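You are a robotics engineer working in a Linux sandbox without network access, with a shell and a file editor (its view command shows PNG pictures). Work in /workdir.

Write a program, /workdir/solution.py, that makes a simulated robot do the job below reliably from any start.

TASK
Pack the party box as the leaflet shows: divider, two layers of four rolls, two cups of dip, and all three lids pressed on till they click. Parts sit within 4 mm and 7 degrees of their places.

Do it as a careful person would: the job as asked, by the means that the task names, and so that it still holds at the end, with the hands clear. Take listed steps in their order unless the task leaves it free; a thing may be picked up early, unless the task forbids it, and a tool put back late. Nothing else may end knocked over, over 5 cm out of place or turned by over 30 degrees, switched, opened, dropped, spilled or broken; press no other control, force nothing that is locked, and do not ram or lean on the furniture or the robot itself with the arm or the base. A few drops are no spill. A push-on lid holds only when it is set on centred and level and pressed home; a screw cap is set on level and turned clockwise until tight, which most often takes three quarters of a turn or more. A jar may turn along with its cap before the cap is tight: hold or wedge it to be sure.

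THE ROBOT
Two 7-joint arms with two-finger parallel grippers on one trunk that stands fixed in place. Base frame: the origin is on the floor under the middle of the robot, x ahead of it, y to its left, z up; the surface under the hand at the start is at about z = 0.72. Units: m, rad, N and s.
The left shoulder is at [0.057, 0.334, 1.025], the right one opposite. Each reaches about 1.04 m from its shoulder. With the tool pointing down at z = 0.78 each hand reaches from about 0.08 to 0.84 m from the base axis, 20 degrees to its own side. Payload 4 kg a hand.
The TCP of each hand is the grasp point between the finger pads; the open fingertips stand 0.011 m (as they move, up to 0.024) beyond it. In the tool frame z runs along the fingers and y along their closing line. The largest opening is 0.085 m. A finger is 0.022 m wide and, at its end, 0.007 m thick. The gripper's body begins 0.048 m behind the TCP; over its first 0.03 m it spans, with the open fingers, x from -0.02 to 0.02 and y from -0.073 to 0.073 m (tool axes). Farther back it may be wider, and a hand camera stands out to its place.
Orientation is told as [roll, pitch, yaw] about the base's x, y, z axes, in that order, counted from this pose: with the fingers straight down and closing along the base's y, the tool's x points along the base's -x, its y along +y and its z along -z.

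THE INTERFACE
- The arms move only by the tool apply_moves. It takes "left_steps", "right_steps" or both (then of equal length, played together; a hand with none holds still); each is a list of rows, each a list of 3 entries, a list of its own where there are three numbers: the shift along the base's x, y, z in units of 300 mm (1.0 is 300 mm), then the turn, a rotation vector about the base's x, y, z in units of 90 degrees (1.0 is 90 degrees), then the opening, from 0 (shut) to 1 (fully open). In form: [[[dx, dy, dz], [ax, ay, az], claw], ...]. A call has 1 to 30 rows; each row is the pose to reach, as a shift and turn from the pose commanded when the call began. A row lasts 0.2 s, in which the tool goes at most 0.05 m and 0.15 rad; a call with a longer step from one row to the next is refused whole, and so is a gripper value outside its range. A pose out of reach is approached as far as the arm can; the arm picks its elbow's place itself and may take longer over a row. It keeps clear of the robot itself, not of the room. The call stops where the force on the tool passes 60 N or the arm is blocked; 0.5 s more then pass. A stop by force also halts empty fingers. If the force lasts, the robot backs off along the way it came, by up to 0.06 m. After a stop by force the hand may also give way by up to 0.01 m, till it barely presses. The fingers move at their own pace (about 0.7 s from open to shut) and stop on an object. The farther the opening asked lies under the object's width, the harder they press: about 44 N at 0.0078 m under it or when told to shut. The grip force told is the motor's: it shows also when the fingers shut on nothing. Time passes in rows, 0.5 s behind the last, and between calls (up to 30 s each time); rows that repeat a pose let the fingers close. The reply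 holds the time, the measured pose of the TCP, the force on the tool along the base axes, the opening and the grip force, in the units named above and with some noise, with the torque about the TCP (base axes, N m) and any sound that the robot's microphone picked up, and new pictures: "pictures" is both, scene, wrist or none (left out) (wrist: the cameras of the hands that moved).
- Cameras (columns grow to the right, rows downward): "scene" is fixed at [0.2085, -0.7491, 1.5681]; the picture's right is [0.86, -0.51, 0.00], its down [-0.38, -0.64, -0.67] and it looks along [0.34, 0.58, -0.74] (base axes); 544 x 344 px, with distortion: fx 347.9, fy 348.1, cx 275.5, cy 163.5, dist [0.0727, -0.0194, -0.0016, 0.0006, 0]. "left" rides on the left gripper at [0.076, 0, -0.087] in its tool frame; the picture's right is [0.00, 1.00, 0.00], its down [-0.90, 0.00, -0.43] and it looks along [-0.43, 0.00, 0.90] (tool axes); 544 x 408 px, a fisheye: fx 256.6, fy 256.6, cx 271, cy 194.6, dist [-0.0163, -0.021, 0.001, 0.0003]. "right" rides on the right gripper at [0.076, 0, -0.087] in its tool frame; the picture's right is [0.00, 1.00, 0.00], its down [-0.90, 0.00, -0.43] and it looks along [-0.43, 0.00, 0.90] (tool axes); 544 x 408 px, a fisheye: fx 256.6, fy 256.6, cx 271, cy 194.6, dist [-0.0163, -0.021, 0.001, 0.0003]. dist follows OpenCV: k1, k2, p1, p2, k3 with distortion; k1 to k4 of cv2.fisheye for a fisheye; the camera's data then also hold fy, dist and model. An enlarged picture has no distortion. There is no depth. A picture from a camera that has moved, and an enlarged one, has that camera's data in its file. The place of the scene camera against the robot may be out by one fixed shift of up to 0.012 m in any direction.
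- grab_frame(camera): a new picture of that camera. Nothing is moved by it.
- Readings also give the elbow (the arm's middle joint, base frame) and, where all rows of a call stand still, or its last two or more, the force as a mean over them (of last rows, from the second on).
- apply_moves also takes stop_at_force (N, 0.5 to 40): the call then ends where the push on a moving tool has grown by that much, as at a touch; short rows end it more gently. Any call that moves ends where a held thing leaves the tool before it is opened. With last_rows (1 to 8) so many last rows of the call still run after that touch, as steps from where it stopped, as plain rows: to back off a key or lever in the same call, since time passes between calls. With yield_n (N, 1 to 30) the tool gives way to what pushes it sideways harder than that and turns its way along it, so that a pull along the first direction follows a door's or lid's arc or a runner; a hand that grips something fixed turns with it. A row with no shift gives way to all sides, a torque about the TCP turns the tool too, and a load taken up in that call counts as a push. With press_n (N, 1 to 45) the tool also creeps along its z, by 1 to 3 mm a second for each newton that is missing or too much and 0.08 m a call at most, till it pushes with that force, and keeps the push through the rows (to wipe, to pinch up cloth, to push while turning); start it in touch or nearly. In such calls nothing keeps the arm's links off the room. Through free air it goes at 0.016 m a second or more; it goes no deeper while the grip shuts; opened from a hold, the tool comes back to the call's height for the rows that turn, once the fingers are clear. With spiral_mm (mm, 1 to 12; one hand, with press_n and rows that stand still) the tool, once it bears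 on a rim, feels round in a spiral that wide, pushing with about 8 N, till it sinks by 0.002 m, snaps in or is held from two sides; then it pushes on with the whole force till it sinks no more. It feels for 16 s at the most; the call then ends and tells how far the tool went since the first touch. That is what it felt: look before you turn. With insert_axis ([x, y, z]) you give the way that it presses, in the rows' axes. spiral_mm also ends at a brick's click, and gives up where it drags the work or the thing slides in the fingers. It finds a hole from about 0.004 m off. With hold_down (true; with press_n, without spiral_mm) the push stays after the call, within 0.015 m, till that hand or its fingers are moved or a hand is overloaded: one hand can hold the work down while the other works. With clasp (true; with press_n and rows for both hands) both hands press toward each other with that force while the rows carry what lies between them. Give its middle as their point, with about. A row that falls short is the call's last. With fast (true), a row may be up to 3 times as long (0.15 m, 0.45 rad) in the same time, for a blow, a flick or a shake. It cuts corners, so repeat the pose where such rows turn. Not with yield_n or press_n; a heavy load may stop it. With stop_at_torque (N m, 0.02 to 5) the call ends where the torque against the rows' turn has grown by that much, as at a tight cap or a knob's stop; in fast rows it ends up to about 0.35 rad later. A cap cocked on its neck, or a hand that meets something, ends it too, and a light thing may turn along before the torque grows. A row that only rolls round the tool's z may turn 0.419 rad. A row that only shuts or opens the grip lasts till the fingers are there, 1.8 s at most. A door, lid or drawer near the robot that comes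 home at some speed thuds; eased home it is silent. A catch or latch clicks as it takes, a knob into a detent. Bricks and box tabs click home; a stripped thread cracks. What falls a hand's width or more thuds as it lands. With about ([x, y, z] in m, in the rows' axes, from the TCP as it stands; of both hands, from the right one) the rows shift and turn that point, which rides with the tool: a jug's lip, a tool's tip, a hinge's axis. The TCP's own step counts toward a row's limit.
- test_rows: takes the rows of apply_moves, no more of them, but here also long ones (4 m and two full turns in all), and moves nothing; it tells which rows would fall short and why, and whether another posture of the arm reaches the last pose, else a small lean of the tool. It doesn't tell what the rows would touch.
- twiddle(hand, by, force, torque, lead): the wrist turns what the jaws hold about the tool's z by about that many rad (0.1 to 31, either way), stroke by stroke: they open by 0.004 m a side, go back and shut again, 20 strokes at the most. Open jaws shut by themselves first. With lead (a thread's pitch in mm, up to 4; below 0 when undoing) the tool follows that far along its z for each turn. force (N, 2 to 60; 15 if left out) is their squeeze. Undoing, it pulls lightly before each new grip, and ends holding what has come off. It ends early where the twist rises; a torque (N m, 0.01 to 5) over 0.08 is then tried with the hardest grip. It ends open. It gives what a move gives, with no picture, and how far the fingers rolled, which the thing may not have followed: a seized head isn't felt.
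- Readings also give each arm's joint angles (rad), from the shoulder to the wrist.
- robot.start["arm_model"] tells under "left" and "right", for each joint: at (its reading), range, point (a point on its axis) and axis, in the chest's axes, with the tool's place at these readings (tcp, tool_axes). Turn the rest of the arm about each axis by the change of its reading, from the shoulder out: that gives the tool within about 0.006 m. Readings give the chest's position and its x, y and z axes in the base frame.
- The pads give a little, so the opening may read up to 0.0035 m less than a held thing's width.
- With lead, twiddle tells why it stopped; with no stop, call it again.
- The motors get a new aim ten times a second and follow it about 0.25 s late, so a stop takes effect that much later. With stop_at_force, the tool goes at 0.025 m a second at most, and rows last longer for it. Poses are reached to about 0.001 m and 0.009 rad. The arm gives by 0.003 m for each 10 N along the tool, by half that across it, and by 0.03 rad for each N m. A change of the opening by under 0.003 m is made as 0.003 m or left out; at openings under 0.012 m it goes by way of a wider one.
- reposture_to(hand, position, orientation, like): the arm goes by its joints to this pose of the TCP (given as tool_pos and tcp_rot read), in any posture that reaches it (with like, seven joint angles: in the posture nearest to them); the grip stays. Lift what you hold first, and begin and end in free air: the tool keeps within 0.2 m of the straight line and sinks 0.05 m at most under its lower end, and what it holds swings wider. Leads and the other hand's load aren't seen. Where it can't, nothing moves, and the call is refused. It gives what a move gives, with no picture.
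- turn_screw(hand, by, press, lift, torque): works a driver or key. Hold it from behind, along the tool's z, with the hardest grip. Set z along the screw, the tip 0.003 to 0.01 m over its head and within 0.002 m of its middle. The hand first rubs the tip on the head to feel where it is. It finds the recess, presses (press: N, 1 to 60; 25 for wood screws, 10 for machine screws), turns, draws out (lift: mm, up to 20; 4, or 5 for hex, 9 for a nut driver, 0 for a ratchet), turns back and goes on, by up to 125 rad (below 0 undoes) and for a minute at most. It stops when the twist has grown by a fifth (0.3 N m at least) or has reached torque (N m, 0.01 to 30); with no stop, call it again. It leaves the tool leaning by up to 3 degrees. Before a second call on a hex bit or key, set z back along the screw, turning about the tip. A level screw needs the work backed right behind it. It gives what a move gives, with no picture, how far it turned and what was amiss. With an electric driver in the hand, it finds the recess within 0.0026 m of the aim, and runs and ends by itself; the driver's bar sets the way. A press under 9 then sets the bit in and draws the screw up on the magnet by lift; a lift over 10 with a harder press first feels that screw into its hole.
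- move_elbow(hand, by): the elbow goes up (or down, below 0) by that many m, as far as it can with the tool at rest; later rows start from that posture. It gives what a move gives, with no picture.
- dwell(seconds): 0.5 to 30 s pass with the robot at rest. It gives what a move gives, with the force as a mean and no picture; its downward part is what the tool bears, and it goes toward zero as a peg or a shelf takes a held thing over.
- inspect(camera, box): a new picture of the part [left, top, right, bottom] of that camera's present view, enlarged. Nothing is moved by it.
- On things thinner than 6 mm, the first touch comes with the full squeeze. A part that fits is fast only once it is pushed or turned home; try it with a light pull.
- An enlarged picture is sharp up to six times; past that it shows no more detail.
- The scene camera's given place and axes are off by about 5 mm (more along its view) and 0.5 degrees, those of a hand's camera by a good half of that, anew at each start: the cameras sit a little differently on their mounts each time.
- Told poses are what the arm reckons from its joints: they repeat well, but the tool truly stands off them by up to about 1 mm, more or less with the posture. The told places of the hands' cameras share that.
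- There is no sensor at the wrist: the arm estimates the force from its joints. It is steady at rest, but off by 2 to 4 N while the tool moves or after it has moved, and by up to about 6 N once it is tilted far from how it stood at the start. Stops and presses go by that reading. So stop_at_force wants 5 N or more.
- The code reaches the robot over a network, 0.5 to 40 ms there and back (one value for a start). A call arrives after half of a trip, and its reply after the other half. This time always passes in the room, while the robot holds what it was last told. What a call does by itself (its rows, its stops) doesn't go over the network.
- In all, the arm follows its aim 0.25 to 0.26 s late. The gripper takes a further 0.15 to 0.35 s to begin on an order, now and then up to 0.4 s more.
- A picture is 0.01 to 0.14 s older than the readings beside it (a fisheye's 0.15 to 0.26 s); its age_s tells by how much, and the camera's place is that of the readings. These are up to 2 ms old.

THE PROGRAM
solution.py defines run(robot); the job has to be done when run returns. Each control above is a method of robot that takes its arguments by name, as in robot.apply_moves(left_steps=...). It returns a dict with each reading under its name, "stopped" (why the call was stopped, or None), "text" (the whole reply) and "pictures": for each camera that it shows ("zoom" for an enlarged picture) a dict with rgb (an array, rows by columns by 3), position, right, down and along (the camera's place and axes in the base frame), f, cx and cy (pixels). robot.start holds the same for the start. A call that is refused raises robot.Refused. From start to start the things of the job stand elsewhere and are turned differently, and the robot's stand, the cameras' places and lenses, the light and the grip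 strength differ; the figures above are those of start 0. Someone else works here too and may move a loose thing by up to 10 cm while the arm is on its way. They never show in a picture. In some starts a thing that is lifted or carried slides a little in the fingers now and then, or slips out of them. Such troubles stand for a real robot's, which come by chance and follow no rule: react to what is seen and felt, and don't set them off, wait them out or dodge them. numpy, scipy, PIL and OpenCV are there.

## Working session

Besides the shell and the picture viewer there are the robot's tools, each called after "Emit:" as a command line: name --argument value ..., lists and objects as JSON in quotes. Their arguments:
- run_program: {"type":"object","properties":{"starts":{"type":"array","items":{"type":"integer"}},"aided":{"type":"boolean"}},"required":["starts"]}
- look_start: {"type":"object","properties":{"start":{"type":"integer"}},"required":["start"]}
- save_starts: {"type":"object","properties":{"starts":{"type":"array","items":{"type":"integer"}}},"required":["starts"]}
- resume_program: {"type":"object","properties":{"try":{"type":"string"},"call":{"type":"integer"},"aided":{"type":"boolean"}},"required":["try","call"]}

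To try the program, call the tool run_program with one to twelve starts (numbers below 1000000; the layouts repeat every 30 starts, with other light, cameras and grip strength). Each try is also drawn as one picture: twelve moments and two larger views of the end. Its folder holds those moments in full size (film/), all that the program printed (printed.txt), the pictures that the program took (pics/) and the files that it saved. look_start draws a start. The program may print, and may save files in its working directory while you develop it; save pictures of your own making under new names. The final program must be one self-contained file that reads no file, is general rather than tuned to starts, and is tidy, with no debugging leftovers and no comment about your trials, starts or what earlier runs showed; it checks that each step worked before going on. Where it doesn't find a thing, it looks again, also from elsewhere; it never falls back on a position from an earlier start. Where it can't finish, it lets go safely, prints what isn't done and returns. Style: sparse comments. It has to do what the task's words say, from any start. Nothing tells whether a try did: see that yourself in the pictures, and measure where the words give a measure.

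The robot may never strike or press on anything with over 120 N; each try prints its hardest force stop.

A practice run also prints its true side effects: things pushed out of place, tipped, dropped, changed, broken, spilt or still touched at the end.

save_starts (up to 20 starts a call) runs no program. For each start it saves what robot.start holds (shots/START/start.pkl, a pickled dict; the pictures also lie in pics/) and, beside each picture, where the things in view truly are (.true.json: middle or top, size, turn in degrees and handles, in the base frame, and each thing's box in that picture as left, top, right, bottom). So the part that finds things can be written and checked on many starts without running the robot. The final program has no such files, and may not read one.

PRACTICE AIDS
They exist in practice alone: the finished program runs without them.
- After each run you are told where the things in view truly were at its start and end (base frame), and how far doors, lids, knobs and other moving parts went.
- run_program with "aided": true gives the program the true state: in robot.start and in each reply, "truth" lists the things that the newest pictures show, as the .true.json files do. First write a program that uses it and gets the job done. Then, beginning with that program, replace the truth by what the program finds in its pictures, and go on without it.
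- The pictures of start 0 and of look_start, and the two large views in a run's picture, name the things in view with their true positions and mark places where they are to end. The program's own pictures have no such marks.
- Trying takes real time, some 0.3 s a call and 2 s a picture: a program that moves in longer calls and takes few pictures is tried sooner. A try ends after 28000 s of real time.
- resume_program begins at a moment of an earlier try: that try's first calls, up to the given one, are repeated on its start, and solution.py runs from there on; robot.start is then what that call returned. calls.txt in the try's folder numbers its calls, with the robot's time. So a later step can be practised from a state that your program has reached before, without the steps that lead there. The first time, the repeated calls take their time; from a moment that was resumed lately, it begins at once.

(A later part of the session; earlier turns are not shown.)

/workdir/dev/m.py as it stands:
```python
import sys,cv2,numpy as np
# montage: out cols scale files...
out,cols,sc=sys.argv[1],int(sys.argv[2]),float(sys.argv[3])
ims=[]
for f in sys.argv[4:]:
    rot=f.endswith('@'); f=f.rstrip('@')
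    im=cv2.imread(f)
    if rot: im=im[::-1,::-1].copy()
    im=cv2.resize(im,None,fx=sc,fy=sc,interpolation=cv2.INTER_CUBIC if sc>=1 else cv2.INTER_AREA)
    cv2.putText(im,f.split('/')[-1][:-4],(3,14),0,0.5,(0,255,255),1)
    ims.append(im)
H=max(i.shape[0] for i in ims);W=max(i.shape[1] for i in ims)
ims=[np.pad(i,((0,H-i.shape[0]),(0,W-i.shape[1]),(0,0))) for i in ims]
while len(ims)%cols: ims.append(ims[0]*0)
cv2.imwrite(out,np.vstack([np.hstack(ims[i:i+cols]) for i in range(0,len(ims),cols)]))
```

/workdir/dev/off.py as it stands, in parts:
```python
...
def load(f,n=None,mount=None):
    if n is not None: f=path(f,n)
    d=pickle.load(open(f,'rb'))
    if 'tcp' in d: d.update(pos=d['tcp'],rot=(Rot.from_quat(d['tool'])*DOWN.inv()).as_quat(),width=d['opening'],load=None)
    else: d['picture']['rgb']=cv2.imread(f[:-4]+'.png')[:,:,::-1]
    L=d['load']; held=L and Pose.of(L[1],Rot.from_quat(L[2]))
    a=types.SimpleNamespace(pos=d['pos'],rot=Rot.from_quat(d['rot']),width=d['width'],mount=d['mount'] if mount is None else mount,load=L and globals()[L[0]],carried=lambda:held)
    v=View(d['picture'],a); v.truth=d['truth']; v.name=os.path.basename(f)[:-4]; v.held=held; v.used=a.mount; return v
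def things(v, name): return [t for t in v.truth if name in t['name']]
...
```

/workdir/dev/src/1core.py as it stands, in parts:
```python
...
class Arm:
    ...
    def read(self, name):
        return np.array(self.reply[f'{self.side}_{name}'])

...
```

```bash
cd /workdir; cat dev/src/4job.py
```

```text
LINER_AT = 35 * MM
FLUTES = (-46.5 * MM, -15.5 * MM, 15.5 * MM, 46.5 * MM)
CUPS_AT = (-68.5 * MM, 30 * MM)
SEATED = 4.2 * MM


def around(point, radius):
    return point + radius * np.array([X, -X, Y, -Y])


def resting(shape, at, yaw=0.0):
    return Pose(level(at, FLOOR + shape.height), yaw)


class Packer:
    def __init__(self, robot):
        self.arms = Arm(robot, 'right'), Arm(robot, 'left')
        self.box = None
        self.overview, self.sightings = [], {}

    # Finding things

    def use(self, arm):
        if arm is not self.arm:
            self.arm.park()
            self.arm = arm

    def spot(self, u, v, z, turn=0.0):
        """A place in the box, with a yaw that suits the hand."""
        return Pose(level(self.box([u, v, 0]), z), handy(self.box.yaw + turn))

    def middle(self):
        return self.box.at if self.box else np.array([0.47, -0.2, TABLE])

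    def is_loose(self, shape, pose):
        return shape is Box or (np.abs(self.box.local(pose.at)[:2]) > (0.11, 0.07)).any()

    def survey(self, points):
        self.sightings = {}
        self.overview = [(self.arm.look(level(p, TABLE), 0.44, ahead=0.09, tilt=15 * DEG), p) for p in points]

    def sighted(self, shape):
        if shape not in self.sightings:
            self.sightings[shape] = kept = []
            for view, point in self.overview:
                for pose in detect(view, shape, resting(shape, point).at, 0.3, 16):
                    if self.is_loose(shape, pose) and all(apart(pose.at, other.at) > shape.spacing for other in kept):
                        kept.append(pose)
            kept.sort(key=lambda pose: -pose.score)
            kept[:] = [pose for pose in kept if pose.score > kept[0].score - 0.2]
            log('sighted', shape.name, len(kept), kept)
        return self.sightings[shape]

    def examine(self, shape, guess):
        """Looks closely at a thing and follows it if it was moved. Gives its pose and the picture."""
        height = 0.19
        for _ in range(5):
            view = self.arm.look(guess.at, height, handy(guess.yaw + np.pi / 2) if shape is Box else np.pi)
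            pose = fit([view], shape, guess, shape.free, (6, 3, 1.5, 1))
            if not shape.is_at(view, pose) or pose.score < 0.85:
                found = [p for p in detect(view, shape, guess.at, 0.17) if self.is_loose(shape, p)]
                found = [p for p in found if p.score > found[0].score - 0.25]
                log('search', shape.name, height, pose, found)
                pose = min(found, key=lambda p: apart(p.at, guess.at), default=None)
            if pose is None:
                if height > 0.2:
                    break
                height = 0.34
                continue
            pose = Pose(pose.at, guess.yaw + wrap(pose.yaw - guess.yaw), score=pose.score)
            if height < 0.2 and apart(pose.at, guess.at) < 30 * MM:
                return pose, view
            guess, height = pose, 0.19
        return None, None

    def find(self, shape, choose=lambda sightings: sightings[0]):
        sweeps = ([(0, 0)] if shape is Box else [(0, -0.28), (0, 0.3)], [(0.1, -0.4), (0.1, 0), (0.1, 0.4)],
                  [(-0.12, 0.4), (-0.12, 0), (-0.12, -0.4)], None)
        for sweep in sweeps:
            while self.sighted(shape):
                guess = choose(self.sighted(shape))
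                self.sighted(shape).remove(guess)
                pose, view = self.examine(shape, guess)
                if pose:
                    return pose, view
            if sweep:
                self.survey([self.middle() + (x, y, 0) for x, y in sweep])
        raise Trouble(f'no {shape.name} to be found')

    def see_box(self):
        pose, view = self.examine(Box, self.box)
        if pose is None:
            self.overview, self.sightings = [], {}
            pose, view = self.find(Box)
        log('box', pose, apart(pose.at, self.box.at) / MM) if apart(pose.at, self.box.at) > 3 * MM else None
        self.box = Pose(pose.at, self.box.yaw + wrap(pose.yaw - self.box.yaw))
        return view

    def calibrate(self, arm):
        """Finds the box and, from seeing it in several ways, how the camera sits on the hand."""
        self.use(arm)
        self.sightings = {Box: [self.box] if self.box else []}
        for x, y in ((0, 0), (0.1, 0.1), (0, 0), (0, -0.25), (0, 0.3), (-0.1, 0), (0, 0)):
            for guess in self.sighted(Box)[:1]:
                views = [arm.look(guess.at, height, yaw * DEG, side=side) for yaw, height, side in
                         ((180, 0.3, 0.08), (110, 0.22, 0), (180, 0.19, 0), (250, 0.22, 0), (180, 0.16, -0.05))]
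                box = fit(views, Box, guess, 'xya', (7, 5, 3, 1.5, 0.8), arm.mount)
                scores = [fit([view], Box, box, 'z', (1,)).score for view in views]
                log('mount', arm.side, np.round(arm.mount[:3] / MM, 1), np.round(arm.mount[3:] / DEG, 2), box, np.round(scores, 2))
                if min(scores) > 0.6:
                    ways = [Pose(box.at, box.yaw + turn) for turn in (0, np.pi)]
                    log('ribs', [[round(Box.ribbed(view, way)) for view in views] for way in ways])
                    self.box = max(ways, key=lambda way: sum(Box.ribbed(view, way) for view in views))
                    return
                arm.mount[:] = 0
            self.survey([self.middle() + (x, y, 0)])
        raise Trouble('the box cannot be seen clearly')

    def prepare(self):
        right, left = self.arms
        left.posture(*PARKS['left'])
        right.posture(np.array([0.42, -0.25, 1.06]), turned(np.pi))
        self.calibrate(right)
        self.calibrate(left)
        self.use(right)
        self.overview, self.sightings = [], {}

    # Handling things

    def roomy_yaw(self, shape, pose, view):
        """The way to take a round thing for which the fingers come down on the plainest ground."""
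        spots = np.array([(x * MM, s * (shape.radius + y * MM), -shape.depth)
                          for s in (-1, 1) for x in range(-12, 13, 3) for y in range(4, 19, 2)])

        def cost(yaw):
            way = Pose(pose.at, yaw)
            tones = np.log(view.sample(view.rgb.sum(-1), way(spots)) + 30).reshape(2, -1)
            return np.ptp(tones, axis=1).sum() + 10 * abs(self.arm.pitch([way])) + 0.1 * abs(yaw - np.pi)
        return min(np.arange(90, 271, 15) * DEG, key=cost)

    def take(self, shape, goal):
        """Picks up a part with the arm that best reaches both it and its goal."""
        def choose(sightings):
            def effort(choice):
                arm, pose = choice
                stretch = max(arm.stretch(p.at + 0.03 * Z, p.rot) for p in (pose, goal))
                return max(stretch, REACH - 0.02) + 0.005 * (arm is not self.arm) + 0.01 * apart(pose.at, goal.at)
            arm, pose = min(((arm, pose) for arm in self.arms for pose in sightings), key=effort)
            self.use(arm)
            return pose

        pose, view = self.find(shape, choose)
        arm = self.arm
        pose = Pose(pose.at, handy(pose.yaw) if 'a' in shape.free else self.roomy_yaw(shape, pose, view))
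        self.pick(shape, pose, arm.pitch([pose.moved(0.03 * Z), goal.moved(0.04 * Z)]))

    def pick(self, shape, pose, pitch):
        arm = self.arm
        arm.source, arm.opening = pose, shape.openings[0] * MM

        def hand():
            r = pose.rot * Rot.from_rotvec(pitch * Y)
            return pose.at - shape.depth * Z + r.apply(Z) * tips(shape.width), r

        p, r = hand()
        arm.travel(p + (shape.depth + 25 * MM) * Z, r, hold=3)
        view = arm.view()
        near = fit([view], shape, pose, shape.free, (3, 1.5, 1))
        log('near', shape.name, near, np.round((near.at - pose.at) / MM, 1), 'pitch', round(pitch / DEG))
        if not shape.is_at(view, near) or apart(near.at, pose.at) > 3 * MM:
            raise Slip
        arm.source = pose = near
        p, r = hand()
        arm.go(p + (shape.depth + 10 * MM) * Z, r)
        if arm.go(p, r, step=0.005, stop_at_force=9):
            log('touched on the way down', (arm.pos - p) / MM)
            if arm.pos[2] > p[2] + 2 * MM:
                raise Slip
        arm.settle(p, r, 0.8 * MM)
        for opening in shape.openings[1:]:
            arm.grip(opening * MM)
        log('grip', arm.width, arm.squeeze)
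        if abs(arm.width - shape.width) > max(2 * MM, 0.04 * shape.width):
            raise Slip
        arm.load = shape
        arm.hold(pose if shape.width > 15 * MM else Pose.of(pose.at, arm.rot * Rot.from_rotvec(-pitch * Y)))
        arm.go(level(arm.pos, arm.clear()), step=0.02)

    def regard(self, view, zoom=False):
        """Measures how the load sits in the hand."""
        arm, expected = self.arm, self.arm.carried()
        shape = IN_HAND.get(arm.load, arm.load)
        pose = max((fit([view], shape, expected, shape.loose, reaches) for reaches in ((1, 0.6), (3, 2, 1.2, 0.8))),
                   key=lambda p: p.score)
        if pose.score < 0.75:
            starts = [Pose(expected([x, 0, z]), expected.yaw, expected.lean + expected.rot.apply(Y) * pitch)
                      for x in (-6 * MM, 0, 6 * MM) for z in (0, -4 * MM) for pitch in (-8 * DEG, 0, 8 * DEG)]
            poses = [fit([view], shape, start, shape.loose, (4, 2, 1.2, 0.8)) for start in starts]
            pose = max([pose] + poses, key=lambda p: p.score - 10 * np.linalg.norm(p.at - expected.at))
        if pose.score < 0.45:
            log('not in hand', pose)
            raise Slip
        if zoom:
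            close = arm.zoom(view, around(pose.at - shape.height / 2 * Z, shape.size + 6 * MM))
            pose = fit([close], shape, pose, shape.loose, (1, 0.6, 0.4))
        log('held', shape.name, np.round(expected.local(pose.at) / MM, 1), np.round((expected.rot.inv() * pose.rot).as_rotvec() / DEG, 1), round(pose.score, 2))
        arm.hold(pose)
        return close if zoom else view

    def bring(self, aim, gap=5 * MM):
        """Carries the load over its place, a gap above the rim, and makes sure that the box is still there."""
        arm = self.arm
        for _ in range(4):
            self.regard(self.see_box())
            goal = aim()
            above = goal.moved((RIM + gap + arm.load.height - goal.at[2]) * Z)
            arm.travel(*arm.hand_for(above), hold=3)
            view = arm.view()
            if self.still_there(view):
                return view
        raise Trouble('the box does not stay in its place')

    def still_there(self, view):
        box = fit([view], Box, self.box, 'xya', (2.5, 1.2, 0.8))
        log('  box', np.round(self.box.local(box.at)[:2] / MM, 2), round((box.yaw - self.box.yaw) / DEG, 2), round(box.score, 2))
        if box.score < 0.45 or apart(box.at, self.box.at) > 2.5 * MM:
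            return False
        self.box = box
        return True

    def home_in(self, goal, within):
        arm = self.arm
        p, r = arm.hand_for(goal)
        arm.settle(p, r, within, r.inv().apply(goal.at - arm.load.height * Z - p))

    def lower(self, goal, within=2.5 * MM):
        """Lowers the load until it stands on something. Tells whether that is at its goal."""
        arm = self.arm
        arm.shift((goal.at[2] - 1.5 * MM - arm.carried().at[2]) * Z, step=0.004, stop_at_force=8)
        log('lowered', round((arm.carried().at[2] - goal.at[2]) / MM, 1), arm.read('wrist_force'), bool(arm.reply['stopped']))
        return arm.carried().at[2] < goal.at[2] + within

    def rise(self):
        self.arm.go(level(self.arm.pos, self.arm.clear()), step=0.02)

    def attempt(self, shape, aim, place):
        """Takes a part and places it, again if it was moved away or slipped."""
        for _ in range(6):
            try:
                self.take(shape, aim())
                return place(aim)
            except Slip:
                arm = self.arm
                log('SLIP', shape.name, arm.pos, arm.reply['stopped'])
                last = arm.carried() if arm.load else arm.source
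                arm.let_go(max(arm.opening, shape.openings[1] * MM))
                self.rise()
                self.sightings[shape] = [resting(shape, last.at, last.yaw)]
        raise Trouble(f'the {shape.name} could not be held')

    def check(self, shape, aim, free):
        """How far a placed part is from its place, in the axes of that place."""
        view = self.see_box()
        goal = aim()
        pose = fit([view], shape, goal, free, (5, 3, 1.5, 1))
        log('CHECK', shape.name, np.round(self.box.local(pose.at) / MM, 1), np.round((goal.rot.inv() * pose.rot).as_rotvec() / DEG, 1), round(pose.score, 2))
        return pose

    # The leaflet's steps

    def hover(self, goal, z, turn=0.0):
        """The load over its goal, with its bottom at this height."""
        return Pose(level(goal.at, z + self.arm.load.height), goal.yaw + turn)

    def divider(self):
        def aim():
            return self.spot(Box.slot, 0, FLOOR + Divider.height, np.pi / 2)

        def enter():
            """Turned a little it passes the rim easily, and it centres the box as it is straightened."""
            arm, low = self.arm, RIM + Box.ribs + 7 * MM
            self.regard(self.bring(aim, 8 * MM))
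            arm.go(*arm.hand_for(self.hover(aim(), RIM + 8 * MM, 20 * DEG)))
            if not self.lower(self.hover(aim(), low + 1.5 * MM, 20 * DEG)):
                return False
            arm.go(*arm.hand_for(self.hover(aim(), low)))
            for near, far in np.array([(0, 0), (0, 0), (0, 0.5), (0, -0.5), (0.4, 0.4), (-0.4, -0.4)]) * MM:
                arm.wait(2)
                view = arm.view()
                if not self.still_there(view) or not self.still_there(self.regard(view, zoom=True)):
                    break
                goal = aim()
                goal = Pose(goal([goal.local(arm.carried().at)[0], (near + far) / 2, 0]), goal.yaw + (far - near) / 0.118)
                self.home_in(self.hover(goal, low), 0.25 * MM)
                stopped = arm.shift(-13 * MM * Z, step=0.0012, stop_at_force=6)
                log('  try', near / MM, far / MM, [round(float(self.box.local(arm.carried()([s*.059,0,-.054]))[0])*1e3+35,2) for s in (-1,1)], round(arm.carried().at[2]*1e3-54, 1), 'STOP' if stopped else 'in')
                if not stopped and self.lower(goal, 12 * MM):
                    return True
                arm.shift((low + Divider.height - arm.carried().at[2]) * Z)
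            return False

        def slide_in(aim):
            for _ in range(3):
                if enter():
                    self.arm.let_go(15 * MM)
                    self.rise()
                    return self.check(Divider, aim, 'xya')
                self.rise()
            raise Trouble('the divider does not go in')

        self.attempt(Divider, aim, slide_in)

    def liner(self, layer):
        def aim():
            return self.spot(LINER_AT, 0, FLOOR + layer * Liner.height, np.pi / 2)

        def set_in(aim):
            for _ in range(4):
                self.regard(self.bring(aim))
                self.home_in(self.hover(aim(), RIM + 3 * MM), 0.5 * MM)
                if self.lower(aim()):
                    self.arm.let_go(15 * MM)
                    self.rise()
                    return self.check(Liner, aim, 'xyzarp')
                self.rise()
            raise Trouble('the liner does not go in')

        self.attempt(Liner, aim, set_in)

    def roll(self, layer, flute):
        top = FLOOR + layer * Liner.height

        def aim():
            return self.spot(LINER_AT + flute, 0, top - 14 * MM, np.pi / 2)

        def lay(aim):
            arm = self.arm
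            self.bring(aim)
            room = (26 if layer == 1 else 21) * MM
            u = np.clip(LINER_AT + flute, Box.slot + 1.5 * MM + room, 100.5 * MM - room)
            p, r = arm.hand_for(self.spot(u, 0, top, np.pi / 2))
            corner = min(r.apply([s * 11 * MM, 0, -tips(Roll.width)])[2] for s in (-1, 1))
            p[2] = top + (1 + layer * 0.7) * MM - corner
            arm.settle(level(p, arm.pos[2]), r)
            stopped = arm.go(p, r, step=0.005, stop_at_force=7)
            log('release', np.round((arm.pos - p) / MM, 1), stopped, arm.width, arm.squeeze)
            arm.let_go(24 * MM)
            self.rise()
            self.check(Roll, aim, 'xyza')

        self.attempt(Roll, aim, lay)

    def cup(self, side, first):
        def aim():
            return self.spot(CUPS_AT[0], side * CUPS_AT[1], FLOOR + Cup.height)

        def tipped():
            lean = self.box.rot.apply(X) * side * CUP_LEAN[first] * DEG
            base = aim().at + (CUP_DROP[first] * MM + Cup.radius * np.sin(CUP_LEAN[first] * DEG) - Cup.height) * Z
            return Pose(base + turned(0, lean).apply(Z) * Cup.height, aim().yaw, lean)

        def stand(aim):
            arm = self.arm
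            self.regard(self.bring(aim, 8 * MM), zoom=True)
            p, r = arm.hand_for(tipped())
            up = tipped().rot.apply(Z)
            start = p + up * (arm.pos[2] + 5 * MM - p[2]) / up[2]
            arm.go(start, r)
            arm.settle(start, r)
            stopped = arm.go(p, r, step=0.005, stop_at_force=8)
            log('release', np.round((arm.pos - p) / MM, 1), stopped, arm.read('wrist_force'))
            arm.let_go(54 * MM)
            arm.wait(3)
            arm.go(start, r, step=0.02)
            self.see_box(); self.see_cup(side)

        self.attempt(Cup, aim, stand)

    def see_cup(self, side):
        """The cup on this side, measured from straight above."""
        arm = self.arm
        guess = self.spot(CUPS_AT[0], side * CUPS_AT[1], FLOOR + Cup.height, np.pi / 2)
        view = arm.look(guess.at, 0.15, guess.yaw, ahead=0.0)
        self.still_there(view)
        cup = fit([view], Cup, guess, 'xy', (6, 3, 1.5))
        cup = fit([arm.zoom(view, around(cup.at, 0.036))], Cup, cup, 'xy', (1.2, 0.6, 0.4))
        log('cup', np.round(self.box.local(cup.at) / MM, 2), round(cup.score, 2))
        return cup

    def see_lid(self, cup):
        arm = self.arm
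        view = arm.look(cup.at, 0.15, cup.yaw, ahead=0.0)
        close = arm.zoom(view, around(cup.at, 0.042))
        starts = [cup.moved(SEATED * Z)]
        starts += [Pose(cup.at + heading(a) * 3 * MM + 6 * MM * Z, cup.yaw, np.cross(Z, heading(a)) * 10 * DEG)
                   for a in np.arange(8) * np.pi / 4]
        lids = [fit([close], CupLid, start, 'xyzrp', (4, 2.5, 1.2, 0.6)) for start in starts]
        lid = max(lids, key=lambda lid: np.exp(-(lid.misses / 0.4) ** 2).mean())
        log('lid', np.round((lid.at - cup.at) / MM, 2), np.round(lid.lean[:2] / DEG, 1), round(lid.score, 2))
        return lid

    def nudge(self, point, way):
        """Slides a thing by a light touch of the fingertips on its top."""
        arm = self.arm
        arm.opening = 0.0
        p, r = point + tips(0) * Z, turned(handy(np.arctan2(way[1], way[0]) + np.pi / 2))
        arm.travel(p + 25 * MM * Z, r)
        arm.go(p + 4 * MM * Z, r, step=0.01)
        arm.settle(p + 4 * MM * Z, r, 0.7 * MM)
        stopped = arm.shift(-8 * MM * Z, step=0.0006, stop_at_force=6)
        log('  touch', round((arm.pos[2] - p[2]) / MM, 1), bool(stopped), arm.read('wrist_force'))
        arm.shift(way, step=0.0008)
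        log('  slid', arm.read('wrist_force'))
        self.rise()

    def push(self, limit=50):
        """Presses down until it clicks."""
        arm = self.arm
        for _ in range(16):
            arm.shift(-2 * MM * Z, step=0.001, hold=1)
            log('  push', round(arm.pos[2] / MM, 1), arm.read('wrist_force'), {k: v for k, v in arm.reply.items() if 'sound' in k or 'hear' in k}, [l for l in arm.reply['text'].split('\n') if 'click' in l])
            if 'click' in arm.reply['text']:
                return True
            if arm.read('wrist_force')[2] > limit:
                break
        return False

    def cup_lid(self, side):
        def aim():
            return self.spot(CUPS_AT[0], side * CUPS_AT[1], FLOOR + Cup.height + SEATED, np.pi / 2)

        def drop(aim):
            arm = self.arm
            self.regard(self.see_box(), zoom=True)
            cup = self.see_cup(side)
            goal = Pose(level(cup.at, RIM + 1.5 * MM + CupLid.depth), cup.yaw)
            arm.travel(*arm.hand_for(goal.moved(3 * MM * Z)), hold=3)
            view = arm.view()
            self.still_there(view)
            self.regard(view, zoom=True)
            self.home_in(goal, 0.2 * MM)
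            log('drop', np.round((arm.carried().at - cup.at) / MM, 2), np.round(arm.carried().lean / DEG, 1))
            arm.let_go(60 * MM)
            self.rise()
            return cup

        cup = self.attempt(CupLid, aim, drop)
        arm = self.arm
        for _ in range(8):
            lid = self.see_lid(cup)
            if lid.tilt < 2.5 * DEG:
                break
            low = unit(level(lid.rot.apply(Z), 0))
            self.nudge(lid.at + 11.5 * MM * low - 3 * MM * lid.tilt * Z, -low * (apart(lid.at, cup.at) + MM))
        arm.opening = 0.0
        arm.travel(lid.at + (tips(0) + 2 * MM) * Z, turned(cup.yaw))
        self.push()
        self.rise()
        self.see_lid(cup)

    def box_lid(self):
        def aim():
            return self.spot(0, 0, RIM + 17 * MM)

        def close(aim):
            arm = self.arm
            self.regard(self.bring(aim, 25 * MM), zoom=True)
            goal = aim()
            arm.go(*arm.hand_for(goal.moved(12 * MM * Z)))
            self.home_in(goal.moved(12 * MM * Z), 0.3 * MM)
            arm.wait(2); arm.view()
            self.lower(goal.moved(-3 * MM * Z))
            arm.wait(2); arm.view()
            self.push()
            arm.let_go(30 * MM)
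            self.rise()
            self.check(BoxLid, aim, 'xyza')

        self.attempt(BoxLid, aim, close)

    def steps(self):
        yield 'finding the box', self.prepare, ()
        yield 'divider', self.divider, ()
        for layer in (1, 2):
            yield f'liner {layer}', self.liner, (layer,)
            for i, flute in enumerate(FLUTES):
                yield f'roll {i + 1} of layer {layer}', self.roll, (layer, flute)
        for i, side in enumerate((-1, 1)):
            yield f'cup {i + 1}', self.cup, (side, i == 0)
        for i, side in enumerate((-1, 1)):
            yield f'cup lid {i + 1}', self.cup_lid, (side,)
        yield 'box lid', self.box_lid, ()


CUP_LEAN, CUP_DROP = {True: 15, False: 15}, {True: 1, False: 9.5}


def run(robot):
    packer = Packer(robot)
    steps = list(packer.steps())
    for i, (name, step, arguments) in enumerate(steps):
        if skip(name): continue  #dev
        log('==', name, packer.arm.reply['clock'])
        try:
            step(*arguments)
        except (Trouble, robot.Refused) as trouble:
            print(f'Stopped: {trouble}. Not done:', ', '.join(step[0] for step in steps[i:]))
            break
    packer.arm.park()
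```

```bash
cd /workdir; cat dev/dbg.py dev/off.py dev/build.sh dev/l.sh dev/x_bl.py dev/p.py; ls dev runs
```

```text
import pickle, sys
np.set_printoptions(suppress=True, linewidth=200)
Pose.__repr__ = lambda p: f'[{p.at[0]*1e3:.1f} {p.at[1]*1e3:.1f} {p.at[2]*1e3:.1f} a{p.yaw/DEG:.1f}' + (f' l{p.lean[0]/DEG:.1f},{p.lean[1]/DEG:.1f}' if p.tilt else '') + f' s{p.score:.2f}]'
_n, _last = [0], [None]
_log = open('log.txt', 'w')
def log(*a):
    print(f'{_n[0]:03d}', *a, file=_log, flush=True)
    if a[0] == 'CHECK' and _last[0]: truth(_last[0], a[1])
def truth(t, name):
    b = [x for x in t if x['name'] == 'party box']
    if not b: return
    box = Pose(level(b[0]['centre'], RIM), (b[0]['yaw'] + 180) * DEG); out = []
    for x in t:
        c = box.local(np.array(x['centre']))
        if name in x['name'] and abs(c[0]) < 0.11 and abs(c[1]) < 0.07: out.append(f"({c[0]*1e3:.0f} {c[1]*1e3:.0f} {c[2]*1e3:.0f} a{wrap(x['yaw']*DEG-box.yaw, np.pi/2)/DEG:.0f} t{x['tilt']})")
    print('       true', *out, file=_log, flush=True)
def keep(view, arm, tag):
    _n[0] += 1; name = f'{_n[0]:03d}{tag}_{sys._getframe(2).f_code.co_name if sys._getframe(2).f_code.co_name != "look" else sys._getframe(3).f_code.co_name}'
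    pic = dict(view.picture); ok, png = cv2.imencode('.png', pic.pop('rgb')[:, :, ::-1]); open(name + '.png', 'wb').write(png.tobytes())
    pickle.dump(dict(picture=pic, pos=arm.pos, rot=arm.rot.as_quat(), width=arm.width, mount=arm.mount.copy(), truth=_last[0],
                     load=arm.load and (arm.load.__name__, arm.carried().at, arm.carried().rot.as_quat())), open(name + '.pkl', 'wb'))
def _view(self):
    o = self.robot.grab_frame(camera=self.side); v = View(o['pictures'][self.side], self); _last[0] = o.get('truth'); keep(v, self, self.side[0]); return v
Arm.view = _view
_zoom = Arm.zoom
def _z(self, wide, points):
    v = _zoom(self, wide, points); keep(v, self, self.side[0] + 'z'); return v
Arm.zoom = _z
SKIP = ()
def skip(name): return any(name.startswith(s) for s in SKIP)
import pickle,glob,types,os,sys,time
src=''.join(open(f).read() for f in sorted(glob.glob('/workdir/dev/src/[1-4]*.py')))
exec(compile(src,'src','exec'),globals())
np.set_printoptions(suppress=True, linewidth=200)
Pose.__repr__ = lambda p: f'[{p.at[0]*1e3:.2f} {p.at[1]*1e3:.2f} {p.at[2]*1e3:.2f} a{p.yaw/DEG:.2f}' + (f' l{p.lean[0]/DEG:.1f},{p.lean[1]/DEG:.1f}' if p.tilt else '') + f' s{p.score:.2f}]'
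def log(*a): pass
def path(run,n): return glob.glob(f'/workdir/runs/{run:03d}_*/{n:03d}[lr]*.pkl')[0]
def load(f,n=None,mount=None):
    if n is not None: f=path(f,n)
    d=pickle.load(open(f,'rb'))
    if 'tcp' in d: d.update(pos=d['tcp'],rot=(Rot.from_quat(d['tool'])*DOWN.inv()).as_quat(),width=d['opening'],load=None)
    else: d['picture']['rgb']=cv2.imread(f[:-4]+'.png')[:,:,::-1]
    L=d['load']; held=L and Pose.of(L[1],Rot.from_quat(L[2]))
    a=types.SimpleNamespace(pos=d['pos'],rot=Rot.from_quat(d['rot']),width=d['width'],mount=d['mount'] if mount is None else mount,load=L and globals()[L[0]],carried=lambda:held)
    v=View(d['picture'],a); v.truth=d['truth']; v.name=os.path.basename(f)[:-4]; v.held=held; v.used=a.mount; return v
def things(v, name): return [t for t in v.truth if name in t['name']]
def draw(v,shape,pose,sc=1,im=None):
    if im is None: im=cv2.resize(v.picture['rgb'][:,:,::-1],None,fx=sc,fy=sc,interpolation=cv2.INTER_CUBIC)
    e=shape.outline(pose.local(v.eye)); p=pose(e[:,:3]); ok=v.sees(p)
    for (a,b),k in zip((v.project(p)+0.5)*sc-0.5,ok):
        if abs(a)+abs(b)<1e4: cv2.circle(im,(int(a*8),int(b*8)),7,(0,255,0) if k else (255,0,255),-1,cv2.LINE_AA,3)
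    return im
def sheet(ims,cols=3,out='/workdir/pics/m.png',sc=1):
    ims=[cv2.resize(i,None,fx=sc,fy=sc,interpolation=cv2.INTER_AREA) for i in ims]
    H=max(i.shape[0] for i in ims);W=max(i.shape[1] for i in ims)
    ims=[np.pad(i,((0,H-i.shape[0]),(0,W-i.shape[1]),(0,0))) for i in ims]
    while len(ims)%cols: ims.append(ims[0]*0)
    cv2.imwrite(out,np.vstack([np.hstack(ims[i:i+cols]) for i in range(0,len(ims),cols)]))
cd /workdir; cat dev/src/[1-4]*.py dev/dbg.py > solution.py; echo "$1" >> solution.py
cd /tmp && python - <<'P'
import runpy,builtins,dis,types
g=runpy.run_path('/workdir/solution.py')
def walk(c):
    for i in dis.get_instructions(c):
        if i.opname=='LOAD_GLOBAL' and i.argval not in g and not hasattr(builtins,i.argval): print('UNDEFINED',i.argval,c.co_name)
    for k in c.co_consts:
        if isinstance(k,types.CodeType): walk(k)
walk(compile(open('/workdir/solution.py').read(),'s','exec'))
P
# l.sh [run] [width]: log(s) of the last or given run
cd /workdir; r=${1:-$(ls runs | tail -1 | cut -c1-3)}; for d in runs/${r}_*; do echo "## $d"; cut -c1-${2:-200} $d/log.txt; done
SKIP=('liner','roll')
def _bl(self):
    a=self.arm; c=np.array([.505,-.388,.735])
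    self.use(self.arms[0]); a=self.arm
    for h,y,ah in ((.19,180,.03),(.19,90,.05),(.3,180,0)):
        v=a.look(c,h,y*DEG,ah); a.zoom(v,around(c+(.05,-.09,0),.03)); a.zoom(v,around(c+(-.05,-.09,0),.03)); a.zoom(v,around(c+(0,0,.01),.04))
Packer.box_lid=_bl
import sys,glob,subprocess
# p.py run cols scale n n n ...
r=int(sys.argv[1]); fs=[glob.glob(f'/workdir/runs/{r:03d}_*/{int(n):03d}[lr]*.png')[0] for n in sys.argv[4:]]
subprocess.run(['python','/workdir/dev/m.py','/workdir/pics/m.png',sys.argv[2],sys.argv[3]]+fs)
dev:
build.sh
cal.py
cal2.py
dbg.py
exp_common.py
l.sh
lib0.py
lib1.py
m.py
off.py
old
p.py
sheet.py
sheet_left0.png
sheet_left1.png
sheet_left2.png
sheet_right0.png
sheet_right1.png
sheet_right2.png
sheet_scene0.png
sheet_scene1.png
sheet_scene2.png
src
t1.py
t2.py
x005.npy
x006.npy
x_bl.py
x_sp.py

runs:
002_start1
004_start0
005_start0
006_start0
007_start0
007_start17
007_start2
008_start0
009_start0
010_start0
011_start0
012_start0
013_start0
014_start0
015_start0
016_start0
017_start0
018_start0
019_start3
020_start3
021_start0
022_start0
023_start0
024_start0
025_start0
026_start0
027_start0
027_start3
028_start0
```

```bash
cd /workdir; ls runs/028_start0 | tail -40; python - <<'P'
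exec(open('/workdir/dev/off.py').read())
v=load(28,79)
for t in v.truth or []: print(t)
P
python dev/p.py 28 2 1 79 83 80 82
```

```text
074rz_see_lid.png
075r_see_lid.pkl
075r_see_lid.png
076rz_see_lid.pkl
076rz_see_lid.png
077r_see_lid.pkl
077r_see_lid.png
078rz_see_lid.pkl
078rz_see_lid.png
079r__bl.pkl
079r__bl.png
080rz__bl.pkl
080rz__bl.png
081rz__bl.pkl
081rz__bl.png
082rz__bl.pkl
082rz__bl.png
083r__bl.pkl
083r__bl.png
084rz__bl.pkl
084rz__bl.png
085rz__bl.pkl
085rz__bl.png
086rz__bl.pkl
086rz__bl.png
087r__bl.pkl
087r__bl.png
088rz__bl.pkl
088rz__bl.png
089rz__bl.pkl
089rz__bl.png
090rz__bl.pkl
090rz__bl.png
calls.txt
film
film.png
log.txt
pics
printed.txt
solution.py
{'name': 'party box', 'centre': [0.57, -0.145, 0.751], 'size': [0.205, 0.125, 0.062], 'yaw': -83.0, 'tilt': 0, 'foot_top_z': [0.72, 0.782]}
{'name': 'divider', 'centre': [0.574, -0.179, 0.751], 'size': [0.003, 0.118, 0.054], 'yaw': -83.0, 'tilt': 0, 'foot_top_z': [0.724, 0.778]}
{'name': 'fluted liner', 'centre': [0.668, -0.345, 0.737], 'size': [0.127, 0.114, 0.026], 'yaw': -90.0, 'tilt': 0, 'foot_top_z': [0.724, 0.75]}
{'name': 'fried party roll', 'centre': [0.667, 0.275, 0.734], 'size': [0.084, 0.021, 0.02], 'yaw': 0.0, 'tilt': 0, 'foot_top_z': [0.724, 0.744]}
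{'name': 'fried party roll', 'centre': [0.667, 0.22, 0.734], 'size': [0.084, 0.021, 0.02], 'yaw': 0.0, 'tilt': 0, 'foot_top_z': [0.724, 0.744]}
{'name': 'fried party roll', 'centre': [0.667, 0.165, 0.734], 'size': [0.084, 0.021, 0.02], 'yaw': 0.0, 'tilt': 0, 'foot_top_z': [0.724, 0.744]}
{'name': 'fried party roll', 'centre': [0.667, 0.11, 0.734], 'size': [0.084, 0.021, 0.02], 'yaw': 0.0, 'tilt': 0, 'foot_top_z': [0.724, 0.744]}
{'name': 'fluted liner', 'centre': [0.668, -0.495, 0.737], 'size': [0.127, 0.114, 0.026], 'yaw': -90.0, 'tilt': 0, 'foot_top_z': [0.724, 0.75]}
{'name': 'fried party roll', 'centre': [0.56, 0.275, 0.734], 'size': [0.084, 0.021, 0.02], 'yaw': 0.0, 'tilt': 0, 'foot_top_z': [0.724, 0.744]}
{'name': 'fried party roll', 'centre': [0.56, 0.22, 0.734], 'size': [0.084, 0.021, 0.02], 'yaw': 0.0, 'tilt': 0, 'foot_top_z': [0.724, 0.744]}
{'name': 'fried party roll', 'centre': [0.56, 0.165, 0.734], 'size': [0.084, 0.021, 0.02], 'yaw': 0.0, 'tilt': 0, 'foot_top_z': [0.724, 0.744]}
{'name': 'fried party roll', 'centre': [0.56, 0.11, 0.734], 'size': [0.084, 0.021, 0.02], 'yaw': 0.0, 'tilt': 0, 'foot_top_z': [0.724, 0.744]}
{'name': 'dip cup', 'centre': [0.547, -0.217, 0.742], 'size': [0.051, 0.051, 0.036], 'yaw': 147.0, 'tilt': 0, 'foot_top_z': [0.724, 0.76]}
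{'name': 'dip cup', 'centre': [0.61, -0.212, 0.742], 'size': [0.051, 0.051, 0.036], 'yaw': -143.0, 'tilt': 0, 'foot_top_z': [0.724, 0.76]}
{'name': 'cup lid', 'centre': [0.547, -0.217, 0.758], 'size': [0.056, 0.056, 0.009], 'yaw': -52.0, 'tilt': 0, 'foot_top_z': [0.754, 0.763]}
{'name': 'cup lid', 'centre': [0.61, -0.212, 0.758], 'size': [0.056, 0.056, 0.009], 'yaw': -26.0, 'tilt': 0, 'foot_top_z': [0.754, 0.763]}
```

View /workdir/pics/m.png

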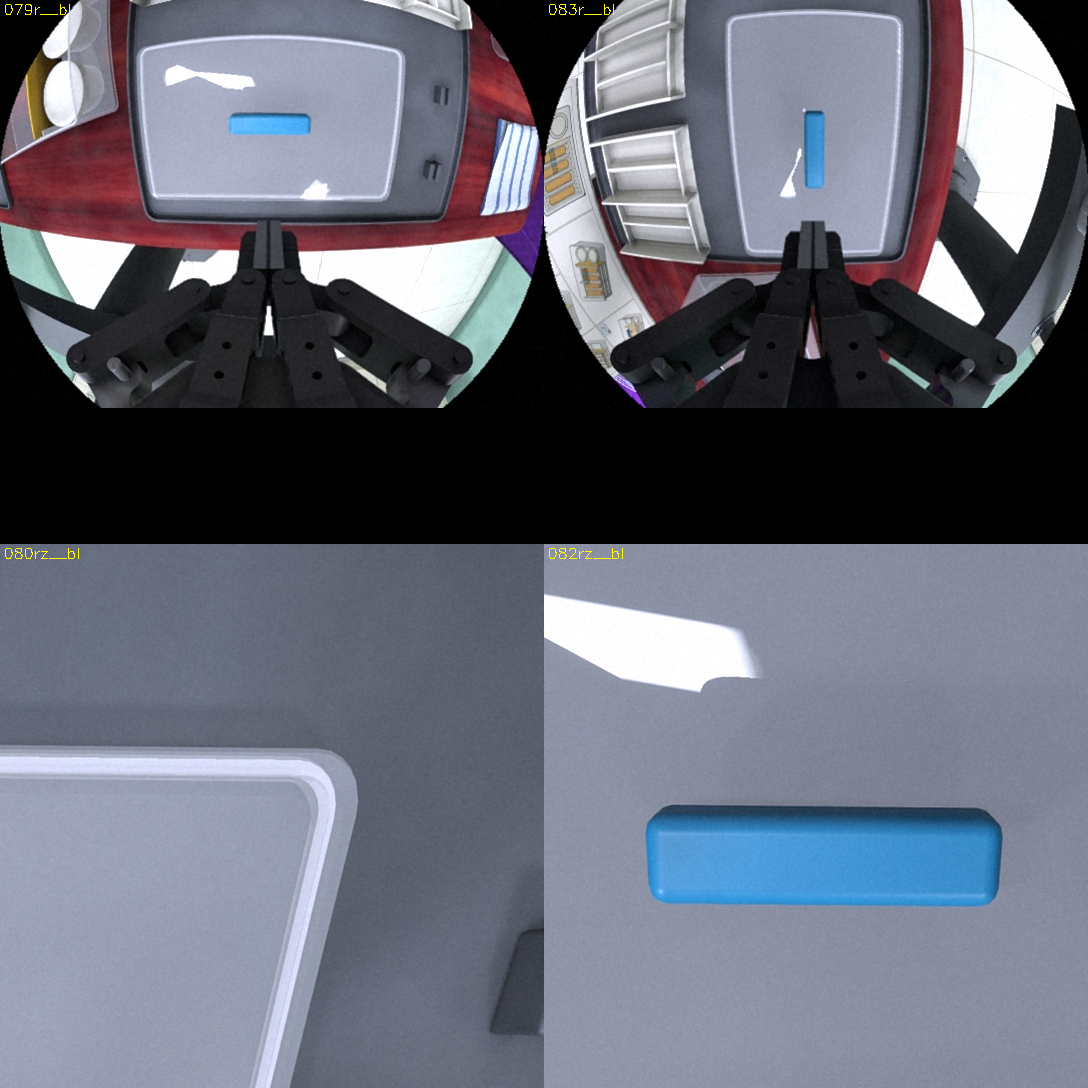

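```bash
cd /workdir; python - <<'P'
exec(open('/workdir/dev/off.py').read())
import json
for f in sorted(glob.glob('shots/0/pics/*true.json')+glob.glob('shots/0/*true.json')):
    d=json.load(open(f))
    d=d if isinstance(d,list) else d.get('things',d)
    for t in d:
        if 'lid' in t['name'] and 'cup' not in t['name']: print(f,t)
vs=[load(28,n) for n in range(79,91)]
for v in vs: print(v.name, v.eye, things(v,'box lid')[:1] or [t for t in v.truth if 'lid' in t['name'] and 'cup' not in t['name']])
P
python dev/p.py 28 2 1 81 84 85 86
```

```text
079r__bl [ 0.53450203 -0.38927358  0.92335453] []
080rz__bl [ 0.53450212 -0.38927358  0.92335449] []
081rz__bl [ 0.53450212 -0.38927358  0.92335449] []
082rz__bl [ 0.53450212 -0.38927358  0.92335449] []
083r__bl [ 0.50482204 -0.43808516  0.92306372] []
084rz__bl [ 0.50482204 -0.43808516  0.92306372] []
085rz__bl [ 0.50482211 -0.43808527  0.92306364] []
086rz__bl [ 0.50482222 -0.43808525  0.92306359] []
087r__bl [ 0.5048944  -0.38937147  1.03405632] []
088rz__bl [ 0.50489424 -0.38937158  1.03405644] []
089rz__bl [ 0.50489416 -0.38947148  1.03405641] []
090rz__bl [ 0.5048941  -0.38947144  1.03405641] []
```

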